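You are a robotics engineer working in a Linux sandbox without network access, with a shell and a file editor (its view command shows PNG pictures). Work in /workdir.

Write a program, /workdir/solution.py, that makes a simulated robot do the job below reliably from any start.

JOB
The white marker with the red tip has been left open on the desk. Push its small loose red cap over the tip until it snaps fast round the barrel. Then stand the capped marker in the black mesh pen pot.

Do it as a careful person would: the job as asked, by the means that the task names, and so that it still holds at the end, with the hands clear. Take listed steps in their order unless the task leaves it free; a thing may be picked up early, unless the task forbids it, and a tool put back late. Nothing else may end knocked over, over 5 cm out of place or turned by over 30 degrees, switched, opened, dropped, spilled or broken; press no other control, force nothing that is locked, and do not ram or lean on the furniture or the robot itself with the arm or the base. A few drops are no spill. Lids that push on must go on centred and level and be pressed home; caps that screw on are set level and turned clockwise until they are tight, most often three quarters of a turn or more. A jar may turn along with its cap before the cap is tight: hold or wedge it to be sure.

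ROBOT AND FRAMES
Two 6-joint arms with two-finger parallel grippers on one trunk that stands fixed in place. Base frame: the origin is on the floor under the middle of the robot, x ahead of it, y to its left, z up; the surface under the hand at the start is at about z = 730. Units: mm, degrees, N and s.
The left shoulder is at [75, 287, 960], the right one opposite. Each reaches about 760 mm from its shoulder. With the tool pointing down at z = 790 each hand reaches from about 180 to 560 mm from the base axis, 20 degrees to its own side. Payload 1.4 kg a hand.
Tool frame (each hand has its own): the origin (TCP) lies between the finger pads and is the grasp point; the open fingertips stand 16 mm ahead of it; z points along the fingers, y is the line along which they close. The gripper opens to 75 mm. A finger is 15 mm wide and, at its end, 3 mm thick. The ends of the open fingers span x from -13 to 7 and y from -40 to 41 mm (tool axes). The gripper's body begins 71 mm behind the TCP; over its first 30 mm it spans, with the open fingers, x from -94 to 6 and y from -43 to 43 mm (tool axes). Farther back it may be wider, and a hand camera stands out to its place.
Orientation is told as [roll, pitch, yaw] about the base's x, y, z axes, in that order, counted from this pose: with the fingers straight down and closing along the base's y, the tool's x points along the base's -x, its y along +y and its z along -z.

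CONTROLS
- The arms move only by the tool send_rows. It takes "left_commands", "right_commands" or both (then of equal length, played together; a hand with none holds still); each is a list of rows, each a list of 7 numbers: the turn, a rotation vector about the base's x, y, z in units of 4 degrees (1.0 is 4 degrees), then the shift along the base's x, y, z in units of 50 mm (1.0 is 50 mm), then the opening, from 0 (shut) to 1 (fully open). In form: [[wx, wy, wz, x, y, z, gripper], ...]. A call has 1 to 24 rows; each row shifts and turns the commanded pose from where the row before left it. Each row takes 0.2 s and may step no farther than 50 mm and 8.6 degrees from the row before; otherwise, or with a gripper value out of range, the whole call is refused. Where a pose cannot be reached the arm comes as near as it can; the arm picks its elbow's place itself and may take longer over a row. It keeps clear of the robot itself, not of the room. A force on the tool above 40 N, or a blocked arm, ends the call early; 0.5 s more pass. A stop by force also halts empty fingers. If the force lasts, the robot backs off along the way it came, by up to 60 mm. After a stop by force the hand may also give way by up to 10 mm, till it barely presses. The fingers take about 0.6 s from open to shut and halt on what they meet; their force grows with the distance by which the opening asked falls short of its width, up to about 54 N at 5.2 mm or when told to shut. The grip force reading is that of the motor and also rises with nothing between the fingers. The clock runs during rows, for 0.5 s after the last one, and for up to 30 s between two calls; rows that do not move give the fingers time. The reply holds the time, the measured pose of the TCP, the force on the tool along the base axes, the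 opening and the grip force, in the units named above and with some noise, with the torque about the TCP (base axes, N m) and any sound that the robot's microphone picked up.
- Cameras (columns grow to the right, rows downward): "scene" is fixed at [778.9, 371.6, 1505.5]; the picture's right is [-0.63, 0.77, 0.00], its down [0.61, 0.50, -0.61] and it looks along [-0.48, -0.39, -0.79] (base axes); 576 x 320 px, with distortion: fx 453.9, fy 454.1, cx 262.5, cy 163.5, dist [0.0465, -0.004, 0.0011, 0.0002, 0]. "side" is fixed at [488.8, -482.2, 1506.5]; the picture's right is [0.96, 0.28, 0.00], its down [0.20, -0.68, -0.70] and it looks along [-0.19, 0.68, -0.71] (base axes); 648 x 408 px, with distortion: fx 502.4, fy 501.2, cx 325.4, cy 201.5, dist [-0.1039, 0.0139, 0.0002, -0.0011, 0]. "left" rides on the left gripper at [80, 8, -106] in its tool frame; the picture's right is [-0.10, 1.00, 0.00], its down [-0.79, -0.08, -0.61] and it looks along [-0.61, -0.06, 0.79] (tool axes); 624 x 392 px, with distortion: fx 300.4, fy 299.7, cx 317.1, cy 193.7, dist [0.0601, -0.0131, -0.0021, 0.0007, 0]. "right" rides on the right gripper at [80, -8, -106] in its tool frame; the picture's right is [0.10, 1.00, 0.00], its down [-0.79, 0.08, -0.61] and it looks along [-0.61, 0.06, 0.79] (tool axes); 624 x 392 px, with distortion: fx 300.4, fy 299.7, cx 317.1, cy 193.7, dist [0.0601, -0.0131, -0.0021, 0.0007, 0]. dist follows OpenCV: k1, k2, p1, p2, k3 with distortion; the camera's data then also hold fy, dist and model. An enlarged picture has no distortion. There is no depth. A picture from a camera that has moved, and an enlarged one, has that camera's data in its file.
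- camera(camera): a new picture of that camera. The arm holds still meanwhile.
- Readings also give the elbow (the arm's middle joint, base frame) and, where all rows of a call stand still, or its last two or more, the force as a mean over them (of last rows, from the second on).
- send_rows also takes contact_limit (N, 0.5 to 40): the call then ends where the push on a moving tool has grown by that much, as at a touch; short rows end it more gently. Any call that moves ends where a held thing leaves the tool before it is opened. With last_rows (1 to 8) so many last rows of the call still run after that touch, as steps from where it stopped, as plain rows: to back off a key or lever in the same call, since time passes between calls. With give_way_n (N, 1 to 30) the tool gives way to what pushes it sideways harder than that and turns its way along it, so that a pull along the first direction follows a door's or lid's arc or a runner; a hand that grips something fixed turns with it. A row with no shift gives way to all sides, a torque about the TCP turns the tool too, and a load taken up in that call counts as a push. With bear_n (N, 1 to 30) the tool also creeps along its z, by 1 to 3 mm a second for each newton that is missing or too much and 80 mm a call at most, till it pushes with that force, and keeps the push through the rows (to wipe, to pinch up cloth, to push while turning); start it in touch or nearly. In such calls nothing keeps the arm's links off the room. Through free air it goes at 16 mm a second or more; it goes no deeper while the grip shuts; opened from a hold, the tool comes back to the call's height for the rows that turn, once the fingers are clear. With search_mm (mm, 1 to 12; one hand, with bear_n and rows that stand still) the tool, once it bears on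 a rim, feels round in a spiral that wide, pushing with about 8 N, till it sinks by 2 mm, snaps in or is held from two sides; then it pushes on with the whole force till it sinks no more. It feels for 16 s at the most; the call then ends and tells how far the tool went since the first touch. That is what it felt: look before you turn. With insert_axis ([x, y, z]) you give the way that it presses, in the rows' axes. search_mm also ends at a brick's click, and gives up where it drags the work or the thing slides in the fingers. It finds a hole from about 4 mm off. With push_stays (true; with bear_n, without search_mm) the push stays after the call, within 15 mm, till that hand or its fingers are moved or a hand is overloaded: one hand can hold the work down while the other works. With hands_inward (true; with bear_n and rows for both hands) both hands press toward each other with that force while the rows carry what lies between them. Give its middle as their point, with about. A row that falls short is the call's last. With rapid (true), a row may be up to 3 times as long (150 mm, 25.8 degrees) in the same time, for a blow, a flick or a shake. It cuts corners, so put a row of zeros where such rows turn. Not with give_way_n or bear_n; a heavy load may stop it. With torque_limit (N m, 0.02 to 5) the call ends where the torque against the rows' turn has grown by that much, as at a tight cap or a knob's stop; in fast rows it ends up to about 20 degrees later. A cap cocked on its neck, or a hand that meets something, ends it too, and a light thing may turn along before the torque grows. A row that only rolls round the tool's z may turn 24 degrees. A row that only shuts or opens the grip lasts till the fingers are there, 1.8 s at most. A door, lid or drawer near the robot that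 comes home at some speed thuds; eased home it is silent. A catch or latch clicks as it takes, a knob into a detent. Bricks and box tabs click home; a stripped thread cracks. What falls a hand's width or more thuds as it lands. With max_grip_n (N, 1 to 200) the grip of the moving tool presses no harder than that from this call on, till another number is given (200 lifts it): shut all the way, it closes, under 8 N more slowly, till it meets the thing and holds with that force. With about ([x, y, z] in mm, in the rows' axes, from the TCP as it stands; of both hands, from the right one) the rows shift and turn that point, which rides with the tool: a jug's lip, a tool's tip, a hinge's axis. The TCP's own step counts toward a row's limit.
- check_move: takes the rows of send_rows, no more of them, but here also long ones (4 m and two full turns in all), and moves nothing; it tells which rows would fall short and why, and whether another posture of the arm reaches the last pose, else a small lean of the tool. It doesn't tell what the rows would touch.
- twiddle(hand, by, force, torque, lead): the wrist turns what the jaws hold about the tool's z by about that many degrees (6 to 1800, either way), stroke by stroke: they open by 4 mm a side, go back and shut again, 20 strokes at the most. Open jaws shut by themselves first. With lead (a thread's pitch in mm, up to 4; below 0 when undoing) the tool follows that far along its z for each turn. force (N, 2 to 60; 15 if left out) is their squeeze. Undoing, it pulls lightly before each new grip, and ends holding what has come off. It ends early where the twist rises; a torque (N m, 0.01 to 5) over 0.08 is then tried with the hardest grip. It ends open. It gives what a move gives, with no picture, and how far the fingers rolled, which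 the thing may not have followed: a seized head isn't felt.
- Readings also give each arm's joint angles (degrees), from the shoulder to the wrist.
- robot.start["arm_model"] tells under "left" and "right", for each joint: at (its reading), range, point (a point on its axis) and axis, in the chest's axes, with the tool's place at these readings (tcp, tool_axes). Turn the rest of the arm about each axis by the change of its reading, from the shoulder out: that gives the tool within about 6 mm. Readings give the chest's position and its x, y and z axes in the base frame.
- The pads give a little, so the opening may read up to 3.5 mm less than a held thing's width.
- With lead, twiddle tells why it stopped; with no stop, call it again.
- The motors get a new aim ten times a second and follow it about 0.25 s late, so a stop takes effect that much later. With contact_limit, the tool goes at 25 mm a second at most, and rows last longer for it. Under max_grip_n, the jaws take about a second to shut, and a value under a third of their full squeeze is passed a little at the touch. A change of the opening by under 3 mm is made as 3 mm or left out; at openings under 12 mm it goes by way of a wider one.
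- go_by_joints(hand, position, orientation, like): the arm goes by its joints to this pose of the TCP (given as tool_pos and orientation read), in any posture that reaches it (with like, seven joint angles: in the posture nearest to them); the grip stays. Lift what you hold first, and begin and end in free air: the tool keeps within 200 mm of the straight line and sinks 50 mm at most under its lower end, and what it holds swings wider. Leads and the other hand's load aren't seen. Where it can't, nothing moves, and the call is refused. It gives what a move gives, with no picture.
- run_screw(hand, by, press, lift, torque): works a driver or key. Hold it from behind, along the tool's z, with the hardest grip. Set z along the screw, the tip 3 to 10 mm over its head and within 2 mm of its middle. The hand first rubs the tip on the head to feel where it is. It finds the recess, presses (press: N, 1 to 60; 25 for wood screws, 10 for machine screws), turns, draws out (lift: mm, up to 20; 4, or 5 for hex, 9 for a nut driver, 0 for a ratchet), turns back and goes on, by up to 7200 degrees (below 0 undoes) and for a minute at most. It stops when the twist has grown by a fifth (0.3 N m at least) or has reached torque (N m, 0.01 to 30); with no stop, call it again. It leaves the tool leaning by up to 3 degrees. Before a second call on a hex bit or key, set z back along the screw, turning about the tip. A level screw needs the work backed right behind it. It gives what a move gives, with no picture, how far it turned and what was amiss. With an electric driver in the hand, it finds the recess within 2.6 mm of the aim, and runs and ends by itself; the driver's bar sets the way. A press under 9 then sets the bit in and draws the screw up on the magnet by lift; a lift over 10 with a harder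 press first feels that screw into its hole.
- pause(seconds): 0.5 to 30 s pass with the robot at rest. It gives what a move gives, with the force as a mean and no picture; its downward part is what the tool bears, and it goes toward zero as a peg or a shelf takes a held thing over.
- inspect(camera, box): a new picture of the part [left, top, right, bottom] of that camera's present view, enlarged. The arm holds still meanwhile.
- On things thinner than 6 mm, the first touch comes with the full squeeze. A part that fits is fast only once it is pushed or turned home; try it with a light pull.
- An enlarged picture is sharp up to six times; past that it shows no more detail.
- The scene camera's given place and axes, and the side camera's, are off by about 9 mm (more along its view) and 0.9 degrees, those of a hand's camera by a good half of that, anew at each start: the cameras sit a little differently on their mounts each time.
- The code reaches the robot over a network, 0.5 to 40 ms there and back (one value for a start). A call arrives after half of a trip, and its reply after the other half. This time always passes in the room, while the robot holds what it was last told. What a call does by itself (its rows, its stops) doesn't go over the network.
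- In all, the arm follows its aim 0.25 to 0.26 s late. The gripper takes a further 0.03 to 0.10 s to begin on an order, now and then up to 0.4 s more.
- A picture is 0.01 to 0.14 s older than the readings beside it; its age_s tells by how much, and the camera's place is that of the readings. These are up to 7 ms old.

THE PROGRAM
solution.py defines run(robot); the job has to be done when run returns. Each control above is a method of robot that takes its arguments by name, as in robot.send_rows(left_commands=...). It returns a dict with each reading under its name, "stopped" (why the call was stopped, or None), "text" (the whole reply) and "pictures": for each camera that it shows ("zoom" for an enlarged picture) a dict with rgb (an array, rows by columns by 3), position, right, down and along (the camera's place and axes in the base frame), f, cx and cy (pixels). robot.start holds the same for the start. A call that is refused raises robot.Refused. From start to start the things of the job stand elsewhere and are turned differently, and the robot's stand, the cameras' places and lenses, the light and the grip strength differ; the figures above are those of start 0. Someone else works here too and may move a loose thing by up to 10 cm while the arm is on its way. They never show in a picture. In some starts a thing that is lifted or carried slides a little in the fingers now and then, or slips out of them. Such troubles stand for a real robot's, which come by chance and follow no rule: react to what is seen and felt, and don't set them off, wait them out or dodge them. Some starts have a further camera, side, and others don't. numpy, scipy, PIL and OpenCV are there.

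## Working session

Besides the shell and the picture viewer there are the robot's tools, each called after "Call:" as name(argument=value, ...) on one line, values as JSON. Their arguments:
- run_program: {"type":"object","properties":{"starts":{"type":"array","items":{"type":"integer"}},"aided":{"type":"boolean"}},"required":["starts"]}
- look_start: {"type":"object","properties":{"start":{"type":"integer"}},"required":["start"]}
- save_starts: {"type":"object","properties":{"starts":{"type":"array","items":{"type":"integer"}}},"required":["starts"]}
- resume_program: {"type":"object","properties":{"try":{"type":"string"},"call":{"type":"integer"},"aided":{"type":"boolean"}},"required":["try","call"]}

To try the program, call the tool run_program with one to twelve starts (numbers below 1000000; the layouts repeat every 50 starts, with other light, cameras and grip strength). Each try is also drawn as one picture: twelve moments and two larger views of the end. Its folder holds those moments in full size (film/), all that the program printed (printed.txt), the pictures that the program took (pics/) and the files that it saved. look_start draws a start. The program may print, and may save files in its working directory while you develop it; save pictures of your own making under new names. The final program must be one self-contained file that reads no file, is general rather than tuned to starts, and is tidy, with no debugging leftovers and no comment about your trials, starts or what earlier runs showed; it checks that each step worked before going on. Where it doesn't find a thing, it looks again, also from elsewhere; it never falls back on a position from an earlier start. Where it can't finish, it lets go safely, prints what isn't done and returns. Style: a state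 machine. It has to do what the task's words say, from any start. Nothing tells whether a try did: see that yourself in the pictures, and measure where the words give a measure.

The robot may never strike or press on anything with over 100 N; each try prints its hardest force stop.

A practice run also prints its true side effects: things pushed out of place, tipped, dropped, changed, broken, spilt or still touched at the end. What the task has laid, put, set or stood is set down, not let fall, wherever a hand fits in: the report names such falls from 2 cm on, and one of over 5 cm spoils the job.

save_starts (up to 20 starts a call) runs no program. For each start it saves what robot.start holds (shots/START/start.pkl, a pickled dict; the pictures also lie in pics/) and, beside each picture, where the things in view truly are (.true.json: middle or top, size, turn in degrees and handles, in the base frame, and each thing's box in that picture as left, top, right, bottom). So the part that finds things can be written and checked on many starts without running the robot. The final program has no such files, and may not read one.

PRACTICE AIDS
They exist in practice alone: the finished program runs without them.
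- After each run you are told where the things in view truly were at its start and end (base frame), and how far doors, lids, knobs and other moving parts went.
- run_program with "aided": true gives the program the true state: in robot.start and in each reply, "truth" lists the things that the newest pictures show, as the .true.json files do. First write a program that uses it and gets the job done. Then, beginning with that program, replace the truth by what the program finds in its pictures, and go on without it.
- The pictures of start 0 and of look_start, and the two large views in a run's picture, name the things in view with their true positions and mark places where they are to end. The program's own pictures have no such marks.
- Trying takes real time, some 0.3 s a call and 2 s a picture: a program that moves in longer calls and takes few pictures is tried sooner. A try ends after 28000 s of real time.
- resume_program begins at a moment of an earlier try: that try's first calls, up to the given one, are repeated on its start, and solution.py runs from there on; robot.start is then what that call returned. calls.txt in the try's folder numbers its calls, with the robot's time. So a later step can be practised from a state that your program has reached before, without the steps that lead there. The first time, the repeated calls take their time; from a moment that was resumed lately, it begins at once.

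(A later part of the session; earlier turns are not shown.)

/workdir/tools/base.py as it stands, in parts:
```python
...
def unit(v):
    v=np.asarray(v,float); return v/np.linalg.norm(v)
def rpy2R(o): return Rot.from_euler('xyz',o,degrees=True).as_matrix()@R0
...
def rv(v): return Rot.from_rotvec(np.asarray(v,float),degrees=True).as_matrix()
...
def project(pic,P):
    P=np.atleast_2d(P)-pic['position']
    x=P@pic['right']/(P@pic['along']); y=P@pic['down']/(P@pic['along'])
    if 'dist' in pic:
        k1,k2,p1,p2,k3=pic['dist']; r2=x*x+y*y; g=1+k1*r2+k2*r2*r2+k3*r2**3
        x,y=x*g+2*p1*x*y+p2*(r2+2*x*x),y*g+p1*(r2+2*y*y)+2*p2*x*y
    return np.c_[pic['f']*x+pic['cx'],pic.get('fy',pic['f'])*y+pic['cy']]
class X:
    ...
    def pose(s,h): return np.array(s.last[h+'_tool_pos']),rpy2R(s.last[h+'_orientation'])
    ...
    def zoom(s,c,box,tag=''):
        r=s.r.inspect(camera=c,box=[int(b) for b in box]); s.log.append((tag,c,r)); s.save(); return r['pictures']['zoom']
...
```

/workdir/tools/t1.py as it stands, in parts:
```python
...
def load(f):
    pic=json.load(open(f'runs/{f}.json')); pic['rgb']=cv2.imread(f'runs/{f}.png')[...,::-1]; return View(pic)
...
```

View /workdir/viz/a.png

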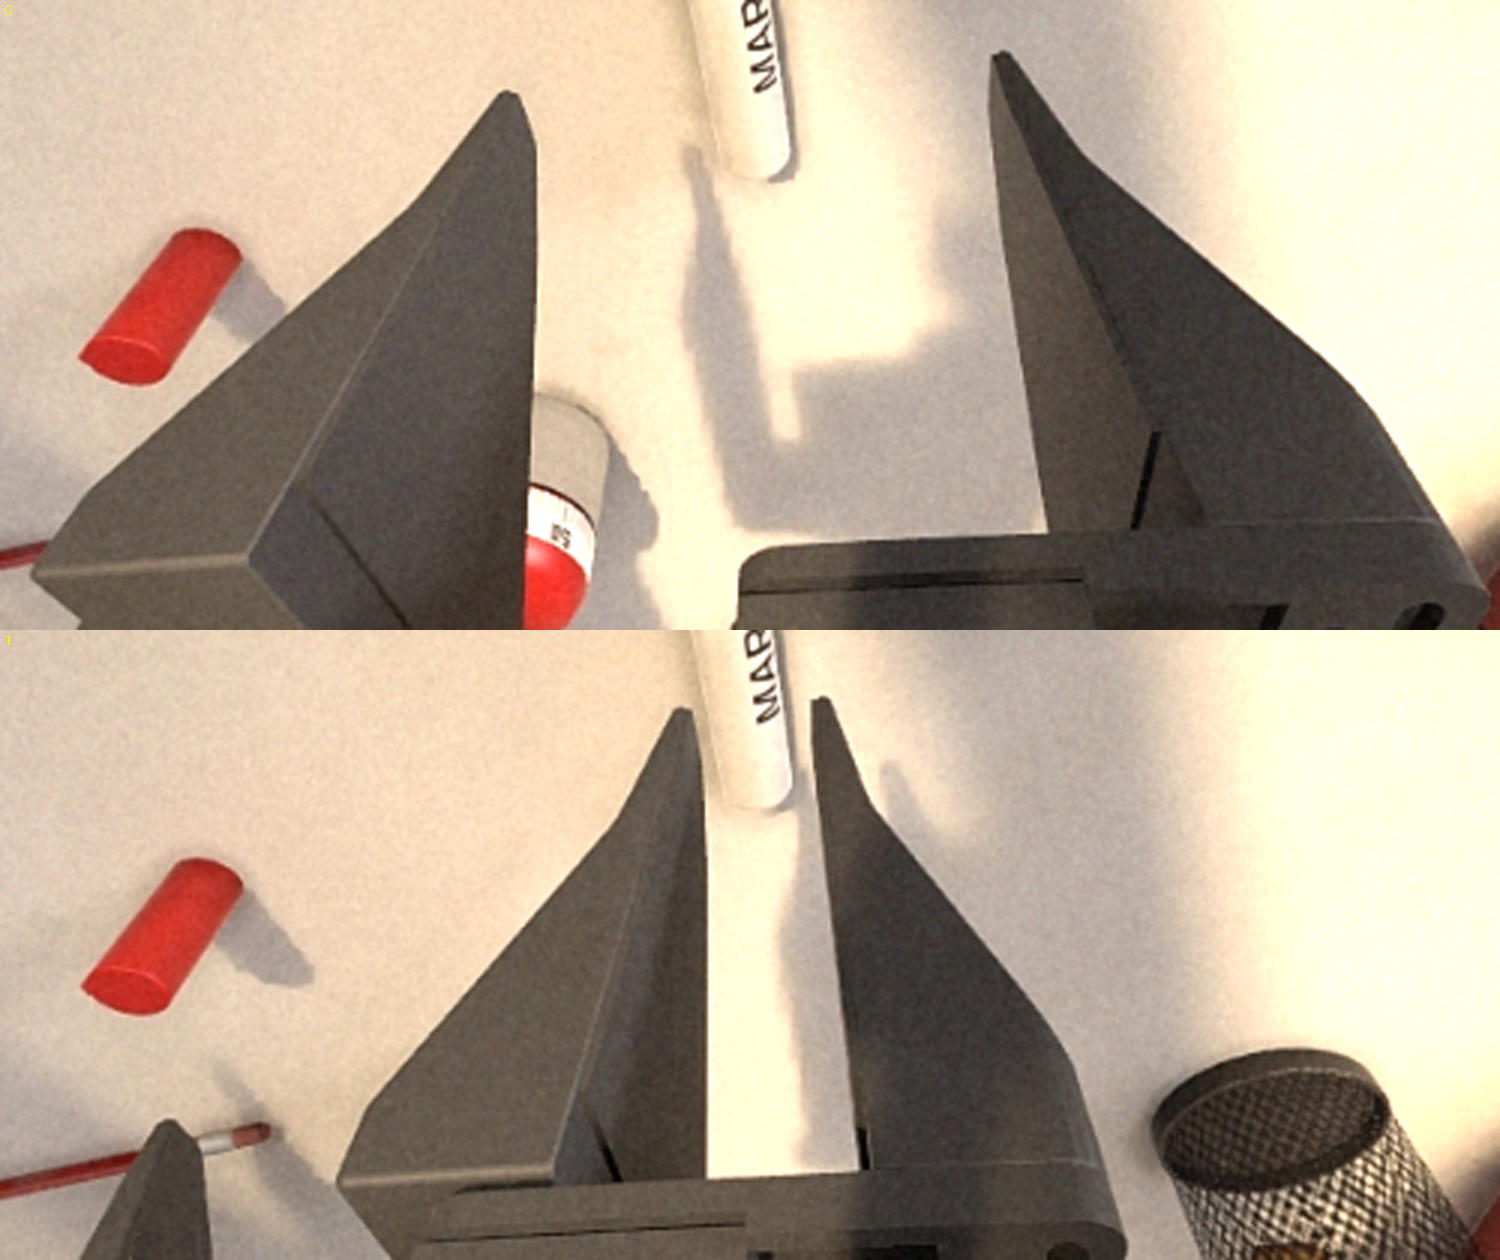

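```bash
cd /workdir; cat > tools/t4.py <<'E'
exec(open('tools/base.py').read()); exec(open('tools/vis.py').read())
import sys; sys.path.insert(0,'tools'); from mont import mont
log=pickle.load(open('runs/004_start0/log.pkl','rb'))
pic=log[6][2]['pictures']['left']; print(log[6][2].keys())
p=np.array([315.2,31.3,821.6]); R=rpy2R([-0.1,0.2,0.0])
def totool(pic,p,R):
    q=dict(pic); q['position']=R.T@(pic['position']-p)
    for k in('right','down','along'): q[k]=R.T@pic[k]
    return q
tp=totool(pic,p,R); print(tp['position'],tp['right'],tp['down'],tp['along'])
obs={(75,-1):[(85,495),(408,213),(502,93),(518,95),(537,148),(527,500)],(75,1):[(1368,403),(1085,155),(1010,53),(993,57),(990,110),(1040,480)],
(19,-1):[(365,482),(612,198),(675,80),(690,81),(703,135),(707,485)],(19,1):[(1068,425),(872,175),(828,68),(812,70),(813,125),(855,480)]}
def res(x):
    F=x[:18].reshape(6,3); q=dict(tp); q['position']=tp['position']+[0,x[18],0]; out=[]
    for (g,s),uv in obs.items():
        out.append(project(q,np.c_[F[:,0],s*(g/2+F[:,1]),F[:,2]])-((np.array(uv)+.5)/3-.5+[50,140]))
    return np.ravel(out)
o=least_squares(res,np.r_[np.zeros(18),0],loss='soft_l1'); print(o.x[:18].reshape(6,3).round(1),o.x[18],np.abs(o.fun).max())
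F=o.x[:18].reshape(6,3)
def samples(F,g):
    X=[];T=[]
    for s in(-1,1):
        P=np.c_[F[:,0],s*(g/2+F[:,1]),F[:,2]]
        for (a,b),n in zip(zip(P[:-1],P[1:]),(14,10,4,4,14)):
            t=np.linspace(.15,.85,n); X.append(a+(b-a)*t[:,None]); T.append(np.tile(unit(b-a)*s,(n,1)))
    return np.vstack(X),np.vstack(T)
def calib(tp,g,F,init=None):
    X,T=samples(F,g)
    lum=np.log(tp['rgb'].astype(np.float32).mean(2)+20)
    uv=project(tp,X); t=project(tp,X+T*.1)-uv; t/=np.linalg.norm(t,axis=1)[:,None]; n=np.c_[-t[:,1],t[:,0]]
    Jt=np.stack([project(tp,X+e)-uv for e in np.eye(3)],-1)
    if init is None:
        b=cv2.GaussianBlur(lum,(0,0),1.5); gy,gx=np.gradient(b)
        r=np.arange(-14,14.1,1.0); best=(-1,)
        C=np.c_[tp['right'],tp['down'],tp['along']]
        for dz in np.arange(-14,14.1,2):
            D=np.array([[a,c,0] for a in r for c in r])@C.T+C[:,2]*dz
            U=project(tp,(X[None]+D[:,None]).reshape(-1,3)).reshape(len(D),-1,2)
            iu=np.clip(np.rint(U[...,0]).astype(int),0,lum.shape[1]-1); iv=np.clip(np.rint(U[...,1]).astype(int),0,lum.shape[0]-1)
            G=gx[iv,iu]*n[:,0]+gy[iv,iu]*n[:,1]
            S=np.sqrt(np.clip(np.maximum(G,-.3*G),0,.15)).mean(1); k=S.argmax()
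            if S[k]>best[0]: best=(S[k],D[k])
        x=np.r_[best[1],0,0,0]
    else: x=init
    b=cv2.GaussianBlur(lum,(0,0),.7)
    def move(x): return (X-tp['position'])@rv(x[3:]).T+tp['position']+x[:3]
    for reach in (4,3,2,2):
        uv=project(tp,move(x)); s=np.arange(-reach-.5,reach+.51,.25)
        P=uv[:,None]+n[:,None]*s[None,:,None]; L=map_coordinates(b,[P[...,1],P[...,0]],order=1)
        G=L[:,4:]-L[:,:-4]; G=np.maximum(G,-.3*G); s=s[2:-2]; k=G.argmax(1); top=G.max(1)
        w=np.maximum(G-.6*top[:,None],0)*(abs(s[None]-s[k][:,None])<=1.5); off=(w*s).sum(1)/(w.sum(1)+1e-9)
        tgt=uv+n*off[:,None]; w0=np.sqrt(np.clip(top/.1,0,1))
        o=least_squares(lambda x:np.r_[((project(tp,move(x))-tgt)*n).sum(1)*w0,x[3:]/.5*.5],x,loss='cauchy',f_scale=.5); x=o.x
    r=o.fun[:-3]
    return x,((abs(r)<.7)&(top>.04)).mean(),tgt,n,w0
data=[]
for s in range(60):
    d=pickle.load(open(f'shots/{s}/start.pkl','rb'))
    for h in('left','right'):
        tp=totool(d['pictures'][h],np.array(d[h+'_tool_pos']),rpy2R(d[h+'_orientation']))
        data.append([tp,d[h+'_finger_gap'],None,(s,h)])
t0=time.time()
for rep in range(4):
    out=[]
    for d in data:
        r=calib(d[0],d[1],F,d[2]); d[2]=r[0]; out.append(r)
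    xs=np.array([r[0] for r in out]); q=np.array([r[1] for r in out])
    print(rep,xs.mean(0).round(2),xs.std(0).round(2),np.abs(xs).max(0).round(1),np.sort(q)[:6].round(2),q.mean().round(3),time.time()-t0)
    F0=F.copy()
    def res2(f):
        Fn=f.reshape(6,3); rr=[]
        for d,(x,_,tgt,n,w0) in zip(data,out):
            X,_=samples(Fn,d[1]); tp=d[0]
            rr.append(((project(tp,(X-tp['position'])@rv(x[3:]).T+tp['position']+x[:3])-tgt)*n).sum(1)*w0)
        return np.r_[np.concatenate(rr),(Fn-F0).ravel()*3]
    F=least_squares(res2,F.ravel(),loss='cauchy',f_scale=.5,max_nfev=6).x.reshape(6,3)
    m=xs[q>.6].mean(0); c=np.array([80,0,-106.]); m[[1,3,5]]=0
    F=(F-c)@rv(m[3:]).T+c+m[:3]
    for d in data: d[2]=d[2]-m
    print(F.round(2).tolist())
print(xs[0],xs[1],xs[0::2].mean(0),xs[1::2].mean(0))
E
time python3 tools/t4.py
```

```text
dict_keys(['stopped', 'text', 'taken', 'truth', 'pictures'])
[  79.46952715    7.11546711 -105.73582356] [-9.75039438e-02  9.95200159e-01 -7.77298684e-04] [-0.78787182 -0.07756637 -0.61091946] [-0.60806684 -0.05891834  0.79168631]
[[  6.2  23.8 -53.9]
 [  4.    8.1 -11.7]
 [  3.7   3.   17. ]
 [  3.4   0.4  16.8]
 [ -6.1  -0.2  15.4]
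 [-44.7   2.1 -25.4]] 8.520040586575702 6.722716071583989
0 [1.58 0.37 0.08 0.02 0.15 0.03] [4.77 3.24 5.96 0.35 0.3  0.37] [14.2 10.2 14.1  1.   0.8  1.3] [0.61 0.73 0.73 0.75 0.75 0.76] 0.871 10.419174671173096
[[7.62, 23.98, -53.61], [6.25, 7.7, -11.12], [5.59, 3.15, 17.34], [5.08, 0.55, 16.99], [-6.65, -0.14, 14.71], [-42.57, 1.93, -25.28]]
1 [ 0.03  0.43 -0.06  0.02 -0.01  0.06] [4.8  3.17 5.95 0.34 0.3  0.35] [13.1 10.2 13.9  0.9  0.8  1.2] [0.76 0.78 0.78 0.83 0.84 0.85] 0.93 14.700710535049438
[[7.58, 24.04, -53.64], [6.29, 7.66, -11.14], [5.64, 3.15, 17.24], [5.0, 0.5, 17.01], [-7.42, 0.1, 14.93], [-41.53, 1.61, -25.69]]
2 [ 0.02  0.44 -0.01  0.02 -0.    0.06] [4.8  3.19 5.95 0.33 0.29 0.34] [13.1 10.4 13.9  0.9  0.8  1.3] [0.77 0.78 0.78 0.83 0.84 0.86] 0.932 18.53106927871704
[[7.55, 24.07, -53.62], [6.31, 7.65, -11.14], [5.67, 3.13, 17.21], [4.9, 0.52, 17.14], [-7.6, 0.12, 14.79], [-41.38, 1.57, -25.75]]
3 [ 0.01  0.44 -0.    0.02 -0.    0.06] [4.8  3.21 5.95 0.33 0.29 0.34] [13.1 10.5 13.9  0.9  0.8  1.3] [0.78 0.78 0.78 0.83 0.84 0.86] 0.932 22.842426538467407
[[7.53, 24.09, -53.59], [6.32, 7.65, -11.14], [5.69, 3.12, 17.2], [4.82, 0.53, 17.24], [-7.7, 0.12, 14.66], [-41.3, 1.55, -25.78]]
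[-2.13413854 -7.74140987  0.8211105   0.13908211  0.24719069  0.36675473] [ 3.74176757 -2.0706609   1.70915643 -0.27605598 -0.40993759  0.28077742] [-0.54963193  0.4006995   0.84500171  0.10872241  0.01743313  0.11392753] [ 0.56515158  0.48785033 -0.84930702 -0.0698754  -0.0224605   0.00645759]
real	0m26.799s
user	0m27.178s
sys	0m0.847s
```

```bash
cd /workdir; cat > tools/e4.py <<'E'
def run(robot):
    x=X(robot)
    p,R=x.pose('left')
    for tgt in ([300,100,900],[120,100,900],[900,100,900],[250,-90,1020]):
        r=robot.check_move(left_commands=[[0,0,0]+list((np.array(tgt)-p)/50)+[1]])
        print(tgt,{k:v for k,v in r.items() if k!='truth'})
    for xx in range(100,260,20):
        r=robot.check_move(left_commands=[[0,0,0]+list((np.array([260,0,800])+[0,120,0]-p)/50)+[1],[0,0,0,(xx-260)/50,0,0,1]])
        print(xx,r['text'])
    print(robot.pause(seconds=0.5).keys())
    for b in ([0,0,104,65],[100,100,200,200],[-20,-20,100,60],[500,300,700,420],[10.5,20.5,60.2,50.7],[0,0,624,392],[0,0,20,12]):
        try:
            z=x.zoom('left',b); print(b,z['rgb'].shape,z['f'],z['cx'],z['cy'],x.log[-1][2]['text'])
        except Exception as e: print(b,repr(e))
    try: robot.camera(camera='foo')
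    except Exception as e: print(repr(e))
E
cat tools/base.py tools/e4.py > solution.py
```

```text
(no output)
```

Call:
run_program(starts=[0], aided=true)

```text
start 0: the program ran to its end; ended at 2 s after 21 calls; force stops 0; side effects: none; picture: runs/007_start0/film.png
truly, at the start (base frame, mm): marker middle [317.0, 29.0, 739.0], turned -90.0 degrees; pen pot middle [565.0, 198.0, 779.0], turned -112.0 degrees; marker cap middle [400.0, -132.0, 750.0], turned -90.0 degrees; ink pad lid middle [310.0, 290.0, 742.0], turned to -0.0 degrees (shut 0.0, open 170.0); ink pad middle [314.0, 290.0, 735.0], turned -90.0 degrees; dial middle [500.0, -70.0, 778.0], turned to 0.0 degrees (shut 0.0, open 355.0); kitchen timer middle [500.0, -70.0, 747.0], turned -90.0 degrees; headphones middle [350.0, -370.0, 767.0], turned -70.0 degrees; pencil middle [530.0, -250.0, 734.0], turned -80.0 degrees; eraser middle [510.0, -330.0, 736.0], turned -65.0 degrees
truly, at the end (base frame, mm): marker middle [317.0, 29.0, 739.0], turned -90.0 degrees; pen pot middle [565.0, 198.0, 779.0], turned -112.0 degrees; marker cap middle [400.0, -132.0, 750.0], turned -90.0 degrees; ink pad lid middle [310.0, 290.0, 742.0], turned to -0.0 degrees (shut 0.0, open 170.0); ink pad middle [314.0, 290.0, 735.0], turned -90.0 degrees; dial middle [500.0, -70.0, 778.0], turned to 0.0 degrees (shut 0.0, open 355.0); kitchen timer middle [500.0, -70.0, 747.0], turned -90.0 degrees; headphones middle [350.0, -370.0, 767.0], turned -70.0 degrees; pencil middle [530.0, -250.0, 734.0], turned -80.0 degrees; eraser middle [510.0, -330.0, 736.0], turned -65.0 degrees
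truly, parts that move: ink pad lid turns from 0 (shut) to 170 (open) degrees: -0 at the start, -0 to -0 on the way, -0 at the end; dial turns from 0 (shut) to 355 (open) degrees: 0 at the start, 0 to 0 on the way, 0 at the end
0.0 degrees; no clear posture reaches the last pose from here)', 'left hand would fall short': 'row 1 (row 1: joint 4 at its end (1 is at the shoulder); short by 532.0 mm and 0.0 degrees; no clear posture reaches the last pose from here)', 'pictures': {}}
[250, -90, 1020] {'stopped': None, 'text': 'left hand would fall short: row 1 (row 1: the arm would meet the other arm; short by 160.0 mm and 0.0 degrees; no clear posture reaches the last pose from here)', 'left hand would fall short': 'row 1 (row 1: the arm would meet the other arm; short by 160.0 mm and 0.0 degrees; no clear posture reaches the last pose from here)', 'pictures': {}}
100 left hand would fall short: row 2 (row 2: the arm would meet the robot's body; short by 72.0 mm and 0.0 degrees; no clear posture reaches the last pose from here)
120 left hand would fall short: row 2 (row 2: the arm would meet the robot's body; short by 51.0 mm and 0.0 degrees; no clear posture reaches the last pose from here)
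140 left hand would fall short: row 2 (row 2: the arm would meet the robot's body; short by 32.0 mm and 0.0 degrees; no clear posture reaches the last pose from here)
160 left hand would fall short: row 2 (row 2: the arm would meet the robot's body; short by 12.0 mm and 0.0 degrees; no clear posture reaches the last pose from here)
180 every row is in reach
200 every row is in reach
220 every row is in reach
240 every row is in reach
dict_keys(['stopped', 'text', 't', 'left_tool_pos', 'left_orientation', 'left_wrist_force', 'left_mean force', 'left_torque', 'left_finger_gap', 'left_finger_force', 'left_joint angles', 'left_elbow', 'right_tool_pos', 'right_orientation', 'right_wrist_force', 'right_mean force', 'right_torque', 'right_finger_gap', 'right_finger_force', 'right_joint angles', 'right_elbow', 'chest position', 'chest axes', 'truth', 'pictures'])
[0, 0, 104, 65] (388, 624, 3) 1829.8 1852.8 1130.3 6.09 times; it has an f, cx and cy of its own
[100, 100, 200, 200] (388, 624, 3) 1180.1 954.6 363.0 3.93 times; it has an f, cx and cy of its own
[-20, -20, 100, 60] Refused('-20 is not a number from 0 to 624')
[500, 300, 700, 420] Refused('700 is not a number from 0 to 624')
[10.5, 20.5, 60.2, 50.7] (388, 624, 3) 3948.7 3846.2 2177.9 13.14 times; it has an f, cx and cy of its own
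[0, 0, 624, 392] (388, 624, 3) 303.6 317.1 191.2 1.01 times; it has an f, cx and cy of its own
[0, 0, 20, 12] (388, 624, 3) 4751.5 4912.3 2997.6 15.82 times; it has an f, cx and cy of its own
Refused('no such camera')
```

```bash
cd /workdir; cat $(ls -d runs/* | tail -1)/printed.txt | cut -c1-700
```

```text
[300, 100, 900] {'stopped': None, 'text': 'every row is in reach', 'every row is in reach': '', 'pictures': {}}
[120, 100, 900] {'stopped': None, 'text': 'every row is in reach', 'every row is in reach': '', 'pictures': {}}
[900, 100, 900] {'stopped': None, 'text': 'left hand would fall short: row 1 (row 1: joint 4 at its end (1 is at the shoulder); short by 532.0 mm and 0.0 degrees; no clear posture reaches the last pose from here)', 'left hand would fall short': 'row 1 (row 1: joint 4 at its end (1 is at the shoulder); short by 532.0 mm and 0.0 degrees; no clear posture reaches the last pose from here)', 'pictures': {}}
[250, -90, 1020] {'stopped': None, 'text': 'left hand would fall short: row 1 (row 1: the arm would meet the other arm; short by 160.0 mm and 0.0 degrees; no clear posture reaches the last pose from here)', 'left hand would fall short': 'row 1 (row 1: the arm would meet the other arm; short by 160.0 mm and 0.0 degrees; no clear posture reaches the last pose from here)', 'pictures': {}}
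100 left hand would fall short: row 2 (row 2: the arm would meet the robot's body; short by 72.0 mm and 0.0 degrees; no clear posture reaches the last pose from here)
120 left hand would fall short: row 2 (row 2: the arm would meet the robot's body; short by 51.0 mm and 0.0 degrees; no clear posture reaches the last pose from here)
140 left hand would fall short: row 2 (row 2: the arm would meet the robot's body; short by 32.0 mm and 0.0 degrees; no clear posture reaches the last pose from here)
160 left hand would fall short: row 2 (row 2: the arm would meet the robot's body; short by 12.0 mm and 0.0 degrees; no clear posture reaches the last pose from here)
180 every row is in reach
200 every row is in reach
220 every row is in reach
240 every row is in reach
dict_keys(['stopped', 'text', 't', 'left_tool_pos', 'left_orientation', 'left_wrist_force', 'left_mean force', 'left_torque', 'left_finger_gap', 'left_finger_force', 'left_joint angles', 'left_elbow', 'right_tool_pos', 'right_orientation', 'right_wrist_force', 'right_mean force', 'right_torque', 'right_finger_gap', 'right_finger_force', 'right_joint angles', 'right_elbow', 'chest position', 'chest axes', 'truth', 'pictures'])
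[0, 0, 104, 65] (388, 624, 3) 1829.8 1852.8 1130.3 6.09 times; it has an f, cx and cy of its own
[100, 100, 200, 200] (388, 624, 3) 1180.1 954.6 363.0 3.93 times; it has an f, cx and cy of its own
[-20, -20, 100, 60] Refused('-20 is not a number from 0 to 624')
[500, 300, 700, 420] Refused('700 is not a number from 0 to 624')
[10.5, 20.5, 60.2, 50.7] (388, 624, 3) 3948.7 3846.2 2177.9 13.14 times; it has an f, cx and cy of its own
[0, 0, 624, 392] (388, 624, 3) 303.6 317.1 191.2 1.01 times; it has an f, cx and cy of its own
[0, 0, 20, 12] (388, 624, 3) 4751.5 4912.3 2997.6 15.82 times; it has an f, cx and cy of its own
Refused('no such camera')
```

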